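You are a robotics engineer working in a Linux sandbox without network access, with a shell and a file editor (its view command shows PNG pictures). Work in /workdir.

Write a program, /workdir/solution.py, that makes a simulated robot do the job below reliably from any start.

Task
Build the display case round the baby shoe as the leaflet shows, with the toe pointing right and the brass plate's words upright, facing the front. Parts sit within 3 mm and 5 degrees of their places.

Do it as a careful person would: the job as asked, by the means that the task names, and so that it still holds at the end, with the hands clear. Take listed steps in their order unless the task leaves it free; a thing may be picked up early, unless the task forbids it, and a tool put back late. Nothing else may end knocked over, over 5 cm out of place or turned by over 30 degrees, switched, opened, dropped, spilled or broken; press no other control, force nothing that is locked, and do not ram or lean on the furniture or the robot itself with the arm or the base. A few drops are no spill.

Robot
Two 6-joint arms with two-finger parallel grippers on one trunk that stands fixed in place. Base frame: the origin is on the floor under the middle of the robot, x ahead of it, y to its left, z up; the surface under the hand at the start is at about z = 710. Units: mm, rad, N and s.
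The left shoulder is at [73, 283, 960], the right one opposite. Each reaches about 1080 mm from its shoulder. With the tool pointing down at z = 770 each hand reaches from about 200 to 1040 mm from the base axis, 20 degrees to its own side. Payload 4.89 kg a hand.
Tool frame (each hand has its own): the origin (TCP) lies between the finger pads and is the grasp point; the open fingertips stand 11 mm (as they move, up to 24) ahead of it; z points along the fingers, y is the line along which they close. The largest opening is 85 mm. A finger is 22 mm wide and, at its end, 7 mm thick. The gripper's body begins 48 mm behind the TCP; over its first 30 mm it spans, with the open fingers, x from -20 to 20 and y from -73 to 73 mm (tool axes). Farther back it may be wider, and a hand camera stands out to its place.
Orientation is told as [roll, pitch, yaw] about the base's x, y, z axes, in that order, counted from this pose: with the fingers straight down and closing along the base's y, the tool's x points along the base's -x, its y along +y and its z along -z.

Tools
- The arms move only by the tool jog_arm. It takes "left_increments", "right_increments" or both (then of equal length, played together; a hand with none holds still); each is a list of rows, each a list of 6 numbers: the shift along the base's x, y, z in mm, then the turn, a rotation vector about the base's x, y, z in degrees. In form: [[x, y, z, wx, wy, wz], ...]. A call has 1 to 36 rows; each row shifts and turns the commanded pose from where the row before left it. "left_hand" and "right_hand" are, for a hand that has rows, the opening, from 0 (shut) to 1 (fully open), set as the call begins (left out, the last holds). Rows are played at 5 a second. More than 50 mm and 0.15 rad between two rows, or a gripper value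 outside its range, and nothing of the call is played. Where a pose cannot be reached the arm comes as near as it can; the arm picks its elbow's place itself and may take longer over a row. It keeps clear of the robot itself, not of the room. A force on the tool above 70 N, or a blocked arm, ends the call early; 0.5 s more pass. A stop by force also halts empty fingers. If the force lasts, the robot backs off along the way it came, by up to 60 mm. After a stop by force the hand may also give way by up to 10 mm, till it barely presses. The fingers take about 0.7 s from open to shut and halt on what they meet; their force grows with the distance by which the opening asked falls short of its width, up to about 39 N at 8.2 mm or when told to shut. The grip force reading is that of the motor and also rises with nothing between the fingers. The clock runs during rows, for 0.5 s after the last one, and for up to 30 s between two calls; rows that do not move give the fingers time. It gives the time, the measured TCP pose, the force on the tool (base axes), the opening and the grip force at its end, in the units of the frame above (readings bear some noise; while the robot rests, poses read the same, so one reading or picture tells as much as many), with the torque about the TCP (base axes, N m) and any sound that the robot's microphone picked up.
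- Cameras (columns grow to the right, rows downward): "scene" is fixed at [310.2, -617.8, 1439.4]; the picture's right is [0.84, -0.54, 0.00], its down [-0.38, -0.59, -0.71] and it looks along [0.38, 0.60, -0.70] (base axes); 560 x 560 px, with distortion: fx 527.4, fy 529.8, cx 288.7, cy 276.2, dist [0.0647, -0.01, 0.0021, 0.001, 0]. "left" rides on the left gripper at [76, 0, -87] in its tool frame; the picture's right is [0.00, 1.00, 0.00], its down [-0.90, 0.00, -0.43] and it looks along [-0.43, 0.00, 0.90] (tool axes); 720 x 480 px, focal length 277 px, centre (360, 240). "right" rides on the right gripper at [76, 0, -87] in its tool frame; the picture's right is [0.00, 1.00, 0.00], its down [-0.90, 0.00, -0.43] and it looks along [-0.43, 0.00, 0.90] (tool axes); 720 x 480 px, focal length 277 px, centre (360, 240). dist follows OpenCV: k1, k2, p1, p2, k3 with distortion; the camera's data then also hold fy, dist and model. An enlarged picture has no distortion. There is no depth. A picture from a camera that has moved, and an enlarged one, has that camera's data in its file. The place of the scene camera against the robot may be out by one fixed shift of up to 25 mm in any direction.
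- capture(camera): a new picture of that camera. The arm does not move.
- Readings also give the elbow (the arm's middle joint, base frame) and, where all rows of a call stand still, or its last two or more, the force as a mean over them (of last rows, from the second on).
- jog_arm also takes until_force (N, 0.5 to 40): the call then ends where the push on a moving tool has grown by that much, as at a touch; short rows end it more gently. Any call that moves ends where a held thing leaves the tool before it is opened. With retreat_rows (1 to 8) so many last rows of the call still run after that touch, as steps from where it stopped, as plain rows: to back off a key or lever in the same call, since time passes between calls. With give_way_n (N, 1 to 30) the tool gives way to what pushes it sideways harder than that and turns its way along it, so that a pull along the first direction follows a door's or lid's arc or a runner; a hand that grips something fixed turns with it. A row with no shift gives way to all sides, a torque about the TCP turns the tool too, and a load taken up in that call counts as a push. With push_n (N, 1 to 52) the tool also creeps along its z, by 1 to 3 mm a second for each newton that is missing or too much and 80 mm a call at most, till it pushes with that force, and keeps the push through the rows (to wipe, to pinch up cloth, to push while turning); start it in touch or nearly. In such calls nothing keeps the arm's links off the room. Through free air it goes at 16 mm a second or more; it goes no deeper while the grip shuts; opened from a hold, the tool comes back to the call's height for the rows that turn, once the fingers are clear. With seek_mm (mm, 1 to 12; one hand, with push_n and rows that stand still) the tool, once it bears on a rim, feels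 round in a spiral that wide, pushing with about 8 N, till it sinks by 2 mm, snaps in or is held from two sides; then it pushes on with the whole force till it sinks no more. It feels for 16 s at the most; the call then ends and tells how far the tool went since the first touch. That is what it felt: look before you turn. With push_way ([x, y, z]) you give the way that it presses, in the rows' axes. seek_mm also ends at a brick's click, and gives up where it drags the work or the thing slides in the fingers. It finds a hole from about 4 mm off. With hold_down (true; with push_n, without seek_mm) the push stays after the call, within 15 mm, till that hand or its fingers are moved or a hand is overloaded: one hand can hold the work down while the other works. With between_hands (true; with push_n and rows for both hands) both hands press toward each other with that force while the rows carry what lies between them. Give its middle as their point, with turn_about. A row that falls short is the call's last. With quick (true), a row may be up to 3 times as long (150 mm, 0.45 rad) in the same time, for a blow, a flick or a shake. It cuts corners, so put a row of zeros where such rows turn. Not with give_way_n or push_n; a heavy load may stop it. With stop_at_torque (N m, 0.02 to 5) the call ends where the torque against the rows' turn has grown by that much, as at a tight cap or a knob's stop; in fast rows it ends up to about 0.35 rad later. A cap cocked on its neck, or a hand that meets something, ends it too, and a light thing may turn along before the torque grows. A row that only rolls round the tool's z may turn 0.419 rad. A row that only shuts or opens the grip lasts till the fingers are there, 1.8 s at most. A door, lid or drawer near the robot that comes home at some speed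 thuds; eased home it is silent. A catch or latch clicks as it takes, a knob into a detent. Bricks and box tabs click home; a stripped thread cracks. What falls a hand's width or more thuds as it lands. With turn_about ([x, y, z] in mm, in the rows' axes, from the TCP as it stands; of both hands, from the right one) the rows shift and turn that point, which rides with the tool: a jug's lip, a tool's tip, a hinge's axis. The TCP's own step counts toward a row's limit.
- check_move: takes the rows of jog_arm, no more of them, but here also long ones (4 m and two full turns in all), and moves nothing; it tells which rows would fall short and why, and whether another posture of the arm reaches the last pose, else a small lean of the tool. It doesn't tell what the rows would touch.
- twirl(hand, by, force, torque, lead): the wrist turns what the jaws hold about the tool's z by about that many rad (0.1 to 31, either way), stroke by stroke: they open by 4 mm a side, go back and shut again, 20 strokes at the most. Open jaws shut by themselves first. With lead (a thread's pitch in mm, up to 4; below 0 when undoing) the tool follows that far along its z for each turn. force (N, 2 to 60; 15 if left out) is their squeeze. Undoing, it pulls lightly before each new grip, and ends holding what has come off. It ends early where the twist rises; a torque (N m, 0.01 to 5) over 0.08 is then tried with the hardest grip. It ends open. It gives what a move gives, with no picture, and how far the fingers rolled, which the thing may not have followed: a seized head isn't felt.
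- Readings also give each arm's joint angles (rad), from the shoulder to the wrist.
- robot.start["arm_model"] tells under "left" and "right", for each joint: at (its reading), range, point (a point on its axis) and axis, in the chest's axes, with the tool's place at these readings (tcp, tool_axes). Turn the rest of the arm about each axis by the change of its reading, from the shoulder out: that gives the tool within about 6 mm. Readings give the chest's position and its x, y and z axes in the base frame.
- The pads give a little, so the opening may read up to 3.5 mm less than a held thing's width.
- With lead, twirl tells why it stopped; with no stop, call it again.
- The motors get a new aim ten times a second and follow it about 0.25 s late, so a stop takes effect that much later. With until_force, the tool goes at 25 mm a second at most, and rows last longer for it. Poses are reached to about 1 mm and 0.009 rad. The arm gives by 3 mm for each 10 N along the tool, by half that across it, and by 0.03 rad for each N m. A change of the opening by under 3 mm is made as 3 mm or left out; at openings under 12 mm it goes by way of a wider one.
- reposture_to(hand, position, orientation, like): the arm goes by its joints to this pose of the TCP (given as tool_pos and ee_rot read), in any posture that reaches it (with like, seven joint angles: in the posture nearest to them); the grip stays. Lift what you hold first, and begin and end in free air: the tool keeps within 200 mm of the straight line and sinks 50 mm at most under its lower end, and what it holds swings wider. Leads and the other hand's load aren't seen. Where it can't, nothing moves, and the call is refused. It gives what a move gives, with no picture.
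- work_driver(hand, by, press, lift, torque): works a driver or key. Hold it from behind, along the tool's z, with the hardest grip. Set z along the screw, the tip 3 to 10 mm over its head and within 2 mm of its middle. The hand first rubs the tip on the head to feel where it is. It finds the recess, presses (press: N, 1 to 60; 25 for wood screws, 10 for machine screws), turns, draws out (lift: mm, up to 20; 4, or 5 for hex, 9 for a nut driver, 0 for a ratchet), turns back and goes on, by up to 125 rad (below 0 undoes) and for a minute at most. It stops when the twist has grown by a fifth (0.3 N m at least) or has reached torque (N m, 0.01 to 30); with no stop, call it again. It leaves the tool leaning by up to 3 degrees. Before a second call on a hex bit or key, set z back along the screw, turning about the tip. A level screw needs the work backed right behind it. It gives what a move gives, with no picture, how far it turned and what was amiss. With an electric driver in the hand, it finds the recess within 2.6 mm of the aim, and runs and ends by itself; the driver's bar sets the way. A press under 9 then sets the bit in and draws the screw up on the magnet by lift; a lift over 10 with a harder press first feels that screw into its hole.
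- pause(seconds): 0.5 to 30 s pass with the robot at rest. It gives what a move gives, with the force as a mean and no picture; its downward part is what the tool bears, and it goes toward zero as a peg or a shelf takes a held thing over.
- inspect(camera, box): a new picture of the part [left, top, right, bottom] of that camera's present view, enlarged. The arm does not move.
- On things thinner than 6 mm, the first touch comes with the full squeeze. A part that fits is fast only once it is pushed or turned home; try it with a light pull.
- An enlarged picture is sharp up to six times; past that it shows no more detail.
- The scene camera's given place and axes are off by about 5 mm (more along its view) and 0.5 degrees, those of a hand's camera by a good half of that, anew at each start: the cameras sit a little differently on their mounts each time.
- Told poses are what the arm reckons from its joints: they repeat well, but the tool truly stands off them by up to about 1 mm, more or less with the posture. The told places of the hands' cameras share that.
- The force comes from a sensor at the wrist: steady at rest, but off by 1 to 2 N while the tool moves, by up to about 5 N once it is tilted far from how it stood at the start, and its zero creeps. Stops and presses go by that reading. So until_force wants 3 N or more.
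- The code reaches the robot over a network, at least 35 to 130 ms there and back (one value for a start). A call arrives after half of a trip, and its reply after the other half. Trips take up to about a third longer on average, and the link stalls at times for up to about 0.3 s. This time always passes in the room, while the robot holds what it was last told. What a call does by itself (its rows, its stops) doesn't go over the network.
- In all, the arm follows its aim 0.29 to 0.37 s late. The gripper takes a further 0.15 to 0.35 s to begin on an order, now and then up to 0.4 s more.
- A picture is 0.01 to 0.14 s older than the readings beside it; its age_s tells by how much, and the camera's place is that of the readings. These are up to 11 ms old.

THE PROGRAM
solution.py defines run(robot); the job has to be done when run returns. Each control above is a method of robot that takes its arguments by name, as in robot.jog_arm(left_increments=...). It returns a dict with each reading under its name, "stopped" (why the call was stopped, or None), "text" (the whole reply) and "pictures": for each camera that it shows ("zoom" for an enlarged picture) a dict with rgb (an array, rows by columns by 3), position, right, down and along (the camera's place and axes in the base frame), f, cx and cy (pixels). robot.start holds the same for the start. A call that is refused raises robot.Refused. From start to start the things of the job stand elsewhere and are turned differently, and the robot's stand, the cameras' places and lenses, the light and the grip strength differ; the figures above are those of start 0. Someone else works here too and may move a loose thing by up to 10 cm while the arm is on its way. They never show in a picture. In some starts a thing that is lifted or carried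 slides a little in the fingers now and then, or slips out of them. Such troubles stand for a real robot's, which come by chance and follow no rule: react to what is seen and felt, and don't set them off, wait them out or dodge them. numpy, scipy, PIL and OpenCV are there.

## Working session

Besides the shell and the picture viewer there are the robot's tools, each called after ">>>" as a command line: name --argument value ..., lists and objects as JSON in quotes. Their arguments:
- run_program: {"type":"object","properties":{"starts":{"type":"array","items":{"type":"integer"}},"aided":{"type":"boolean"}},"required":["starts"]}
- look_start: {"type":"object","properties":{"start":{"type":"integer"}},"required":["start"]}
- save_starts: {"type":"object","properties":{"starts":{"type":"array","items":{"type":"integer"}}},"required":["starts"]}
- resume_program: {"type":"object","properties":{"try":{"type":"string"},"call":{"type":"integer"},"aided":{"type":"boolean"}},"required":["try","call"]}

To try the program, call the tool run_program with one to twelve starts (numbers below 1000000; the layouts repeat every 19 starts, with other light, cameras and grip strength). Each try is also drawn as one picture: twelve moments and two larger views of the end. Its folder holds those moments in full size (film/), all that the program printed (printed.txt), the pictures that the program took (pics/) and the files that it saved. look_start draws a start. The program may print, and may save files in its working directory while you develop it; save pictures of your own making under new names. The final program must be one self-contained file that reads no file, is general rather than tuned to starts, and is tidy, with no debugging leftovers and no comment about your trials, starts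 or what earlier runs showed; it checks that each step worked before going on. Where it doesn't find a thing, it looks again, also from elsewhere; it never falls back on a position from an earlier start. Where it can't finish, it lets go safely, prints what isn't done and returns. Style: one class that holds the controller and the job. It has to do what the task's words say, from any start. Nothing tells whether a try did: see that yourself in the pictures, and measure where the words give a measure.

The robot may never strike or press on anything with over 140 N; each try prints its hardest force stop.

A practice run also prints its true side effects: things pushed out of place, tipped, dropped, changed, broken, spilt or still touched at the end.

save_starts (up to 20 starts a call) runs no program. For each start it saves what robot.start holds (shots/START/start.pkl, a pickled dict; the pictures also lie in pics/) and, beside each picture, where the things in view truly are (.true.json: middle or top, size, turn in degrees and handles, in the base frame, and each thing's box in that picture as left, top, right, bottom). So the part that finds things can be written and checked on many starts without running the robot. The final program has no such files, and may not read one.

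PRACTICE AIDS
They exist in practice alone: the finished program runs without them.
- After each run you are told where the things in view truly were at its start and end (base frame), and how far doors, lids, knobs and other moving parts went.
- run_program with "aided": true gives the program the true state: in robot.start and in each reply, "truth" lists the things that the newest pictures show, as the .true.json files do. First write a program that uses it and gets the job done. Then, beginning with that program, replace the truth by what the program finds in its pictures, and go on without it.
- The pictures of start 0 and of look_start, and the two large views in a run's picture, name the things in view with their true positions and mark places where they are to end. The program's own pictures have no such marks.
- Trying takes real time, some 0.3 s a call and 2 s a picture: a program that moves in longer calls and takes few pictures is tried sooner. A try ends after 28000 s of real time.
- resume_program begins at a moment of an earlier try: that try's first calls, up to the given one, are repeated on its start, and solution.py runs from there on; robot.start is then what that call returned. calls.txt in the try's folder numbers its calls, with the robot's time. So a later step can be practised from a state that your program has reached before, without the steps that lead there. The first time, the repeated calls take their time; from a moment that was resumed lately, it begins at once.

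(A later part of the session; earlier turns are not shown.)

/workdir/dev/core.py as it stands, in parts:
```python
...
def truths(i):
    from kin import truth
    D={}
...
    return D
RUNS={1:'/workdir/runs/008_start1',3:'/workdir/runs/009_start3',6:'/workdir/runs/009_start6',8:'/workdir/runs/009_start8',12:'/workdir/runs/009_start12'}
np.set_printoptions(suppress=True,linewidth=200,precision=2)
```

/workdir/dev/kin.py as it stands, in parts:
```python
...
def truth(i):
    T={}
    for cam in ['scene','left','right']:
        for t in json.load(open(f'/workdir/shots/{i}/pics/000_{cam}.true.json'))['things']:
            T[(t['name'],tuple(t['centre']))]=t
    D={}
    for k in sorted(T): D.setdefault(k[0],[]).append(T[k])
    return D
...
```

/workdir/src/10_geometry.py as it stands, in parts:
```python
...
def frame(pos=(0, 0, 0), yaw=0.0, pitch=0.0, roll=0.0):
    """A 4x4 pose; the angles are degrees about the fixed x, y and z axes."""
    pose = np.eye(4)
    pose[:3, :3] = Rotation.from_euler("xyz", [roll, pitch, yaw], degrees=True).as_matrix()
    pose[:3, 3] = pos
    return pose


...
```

```bash
cd /workdir/dev; python - <<'E'
s=open('core.py').read()
s=s.replace("    return {k:[frame([*t['centre'][:2],t['foot_top_z'][0]],t['yaw']+90) for t in v if 'foot_top_z' in t] for k,v in truth(i).items()}",
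"""    D={}
    for j in (i%19,i%19+19):
        for k,v in truth(j).items():
            if len(v)>len(D.get(k,[])): D[k]=[frame([*t['centre'][:2],t['foot_top_z'][0]],t['yaw']+90) for t in v if 'foot_top_z' in t]
    if 'pane board' not in D: D['pane board']=[D['back panel'][0]@frame([-125,-20,-8])]
    return D""")
open('core.py','w').write(s)
E
python t_search.py
```

```text
stone plinth
  1 0.6s *   2 0.99 0.91 |*   6 0.97 0.96 |*   3 1.00 0.92 |*   6 0.96 0.95 |*   4 0.91 0.89
  3 0.6s *   3 0.99 0.61 |*   6 0.99 0.60 |*   3 1.00 0.61 |   11 0.98 0.50 |   38 0.73 0.48
  6 0.6s *   5 1.00 0.92 |*   5 0.97 0.93 |*   5 1.00 0.93 |*   6 0.71 0.78 |   18 0.68 0.73
  8 0.6s *   2 0.99 0.97 |*   4 0.90 0.96 |*   4 0.94 0.97 |*   2 0.98 0.97 |*   7 0.96 0.90
 12 0.7s *   3 0.99 0.95 |*   3 0.99 0.95 |*   2 0.99 0.95 |*   6 0.95 0.87 |   25 0.69 0.69
pane board
  1 0.7s *   3 0.97 0.83 |*   8 0.81 0.77 |*   3 0.97 0.83 |   37 0.71 0.65 |   18 0.67 0.71
  3 0.7s *   3 0.94 0.82 |   11 0.89 0.66 |*   3 0.94 0.82 |   10 0.77 0.70 |   39 0.72 0.64
  6 0.7s *   3 0.94 0.85 |   18 0.72 0.87 |   11 0.81 0.79 |*   8 0.70 0.83 |   72 0.63 0.80
  8 0.7s *   2 0.92 0.85 |*   2 0.92 0.85 |   22 0.77 0.78 |*   8 0.81 0.74 |   60 0.76 0.52
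 12 0.7s *   5 0.98 0.75 |   19 0.90 0.62 |   11 0.78 0.75 |*   5 0.96 0.76 |   13 0.82 0.68
felt pad
  1 0.7s *   6 1.00 0.91 |   21 0.83 0.74 |*   6 1.00 0.91 |   17 0.60 0.74 |   37 0.59 0.71
  3 0.5s *   2 1.00 0.85 |   14 0.82 0.70 |   13 0.82 0.68 |   30 0.68 0.69 |   21 0.74 0.70
  6 0.5s *   3 1.00 0.89 |   15 0.73 0.72 |*   7 0.87 0.70 |   32 0.58 0.71 |   16 0.73 0.72
  8 0.5s *   3 1.00 0.94 |*   7 0.76 0.87 |   10 0.82 0.77 |   16 0.76 0.78 |   11 0.78 0.77
 12 0.7s *   3 1.00 0.94 |   13 0.82 0.77 |*   3 1.00 0.94 |   13 0.82 0.77 |*   8 0.81 0.90
baby shoe
  1 1.8s *   4 0.93 0.80 |   10 0.81 0.64 |   11 0.81 0.68 |*   3 0.91 0.80 |  246 0.76 0.45
  3 1.0s *   3 0.98 0.72 |*   2 0.95 0.72 |  315 0.78 0.57 |*   7 0.86 0.68 |   16 0.70 0.52
  6 1.0s *   6 0.95 0.83 |   16 0.71 0.62 |*   8 0.81 0.74 |  373 0.61 0.47 |   18 0.56 0.47
  8 1.4s *   4 0.93 0.82 |*   7 0.73 0.76 |   58 0.41 0.72 |   17 0.58 0.57 |   12 0.66 0.62
 12 1.5s *   5 0.97 0.81 |   17 0.77 0.51 |*   8 0.77 0.68 |*   5 0.73 0.65 |*   4 0.96 0.81
case lid
  1 0.7s *   8 0.99 0.97 |*   9 0.89 0.97 |*   4 1.00 0.96 |   13 0.78 0.88 |*   7 0.89 0.97
  3 0.4s *   3 0.98 0.79 |   16 0.77 0.78 |  143 0.57 0.86 |  187 0.57 0.76 |  132 0.66 0.76
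  6 0.5s *   5 0.95 0.97 |   22 0.78 0.88 |*   5 0.95 0.98 |*   5 0.98 0.98 |*   8 0.97 0.97
  8 0.5s *   5 0.94 0.93 |   22 0.77 0.86 |   10 0.99 0.94 |*   5 0.94 0.93 |*   3 0.95 0.93
 12 0.5s *   5 0.99 0.96 |   19 0.75 0.86 |*   9 0.96 0.97 |*   5 0.90 0.96 |   19 0.75 0.86
brass plate
  1 0.4s *   3 0.96 0.49 |  480 0.83 0.25 |  118 0.92 0.38 |  128 0.91 0.34 |  110 0.90 0.35
  3 0.4s *   4 0.88 0.59 |  349 1.00 0.59 |  148 0.61 0.73 |  491 0.65 0.24 |  133 0.74 0.49
  6 0.4s   363 0.93 0.48 |*   8 0.76 0.38 |  348 1.00 0.50 |  571 0.80 0.36 |  371 0.00 0.00
  8 0.4s   360 0.96 0.56 |  689 0.96 0.28 |  564 0.97 0.17 |  617 0.84 0.19 |  625 0.87 0.17
 12 0.4s   137 0.96 0.39 |  126 0.79 0.41 |  520 0.86 0.37 |*   3 0.96 0.56 |  500 0.69 0.29
corner post
  1 1.0s *   3 0.97 0.80 |*   5 0.93 0.71 |*   1 0.89 0.79 |*   4 0.92 0.86 |*   8 0.91 0.77
  3 0.9s *   1 0.96 0.85 |*   4 0.96 0.79 |*   2 0.97 0.78 |*   4 0.98 0.82 |*   8 0.89 0.84
  6 0.9s *   5 0.92 0.88 |*   4 0.97 0.91 |*   5 0.97 0.88 |*   3 0.98 0.86 |*   2 0.75 0.74
  8 0.9s *   5 0.90 0.91 |*   5 0.91 0.80 |*   4 0.86 0.76 |  236 0.77 0.53 |*   4 0.94 0.66
 12 0.9s *   4 1.00 0.83 |*   6 0.98 0.73 |   14 0.86 0.78 |*   4 0.93 0.70 |*   5 0.97 0.70
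short pane
  1 1.3s    58 0.96 0.91 |*   3 0.99 0.73 |*   4 0.99 0.61 |  105 0.86 0.51 |   33 0.76 0.49
  3 1.9s    68 0.84 0.87 |*   3 0.99 0.78 |   57 0.68 0.88 |   60 0.87 0.88 |   95 0.75 0.71
  6 1.4s *   3 1.00 0.85 |*   4 0.99 0.92 |   48 0.90 0.97 |  101 0.80 0.82 |   64 0.72 0.97
  8 1.4s    78 0.97 0.84 |   69 1.00 0.83 |   92 0.90 0.88 |*   5 0.98 0.88 |   63 0.97 0.80
 12 1.5s *   5 0.96 0.95 |   47 0.94 0.90 |   67 0.95 0.52 |   47 0.94 0.90 |   35 0.85 0.98
long pane
  1 1.1s    53 0.87 0.65 |   47 0.85 0.65 |   89 0.90 0.56 |*   4 0.97 0.76 |   65 0.92 0.57
  3 0.9s *   5 0.95 0.88 |   47 0.99 0.56 |   14 0.80 0.75 |   17 0.75 0.88 |   32 0.80 0.76
  6 1.0s *   4 1.00 0.96 |   52 1.00 0.51 |   13 0.78 0.95 |   17 0.97 0.97 |   36 0.78 0.88
  8 0.9s *   1 1.00 0.77 |   88 0.84 0.79 |   80 0.82 0.70 |   85 0.87 0.62 |  101 0.83 0.78
 12 1.1s *   5 1.00 0.66 |   44 1.00 0.53 |   51 0.86 0.92 |   82 0.83 0.77 |   86 0.85 0.74
back panel
  1 2.5s *   3 0.98 0.50 |   42 0.96 0.29 |  568 0.83 0.00 |   85 0.66 0.40 |  237 0.97 0.00
  3 2.3s *   2 0.99 0.44 |   17 0.79 0.37 |   45 0.93 0.23 |   31 0.79 0.41 |*   5 0.99 0.45
  6 2.3s *   3 0.96 0.82 |   21 0.78 0.69 |   13 0.72 0.68 |*   5 0.95 0.75 |   23 0.68 0.67
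  8 2.2s *   4 1.00 0.57 |   56 0.99 0.27 |   48 1.00 0.32 |   45 0.99 0.32 |   30 0.73 0.48
 12 2.1s *   6 1.00 0.49 |   52 1.00 0.35 |   25 0.70 0.42 |   40 0.72 0.50 |   49 0.83 0.33
```

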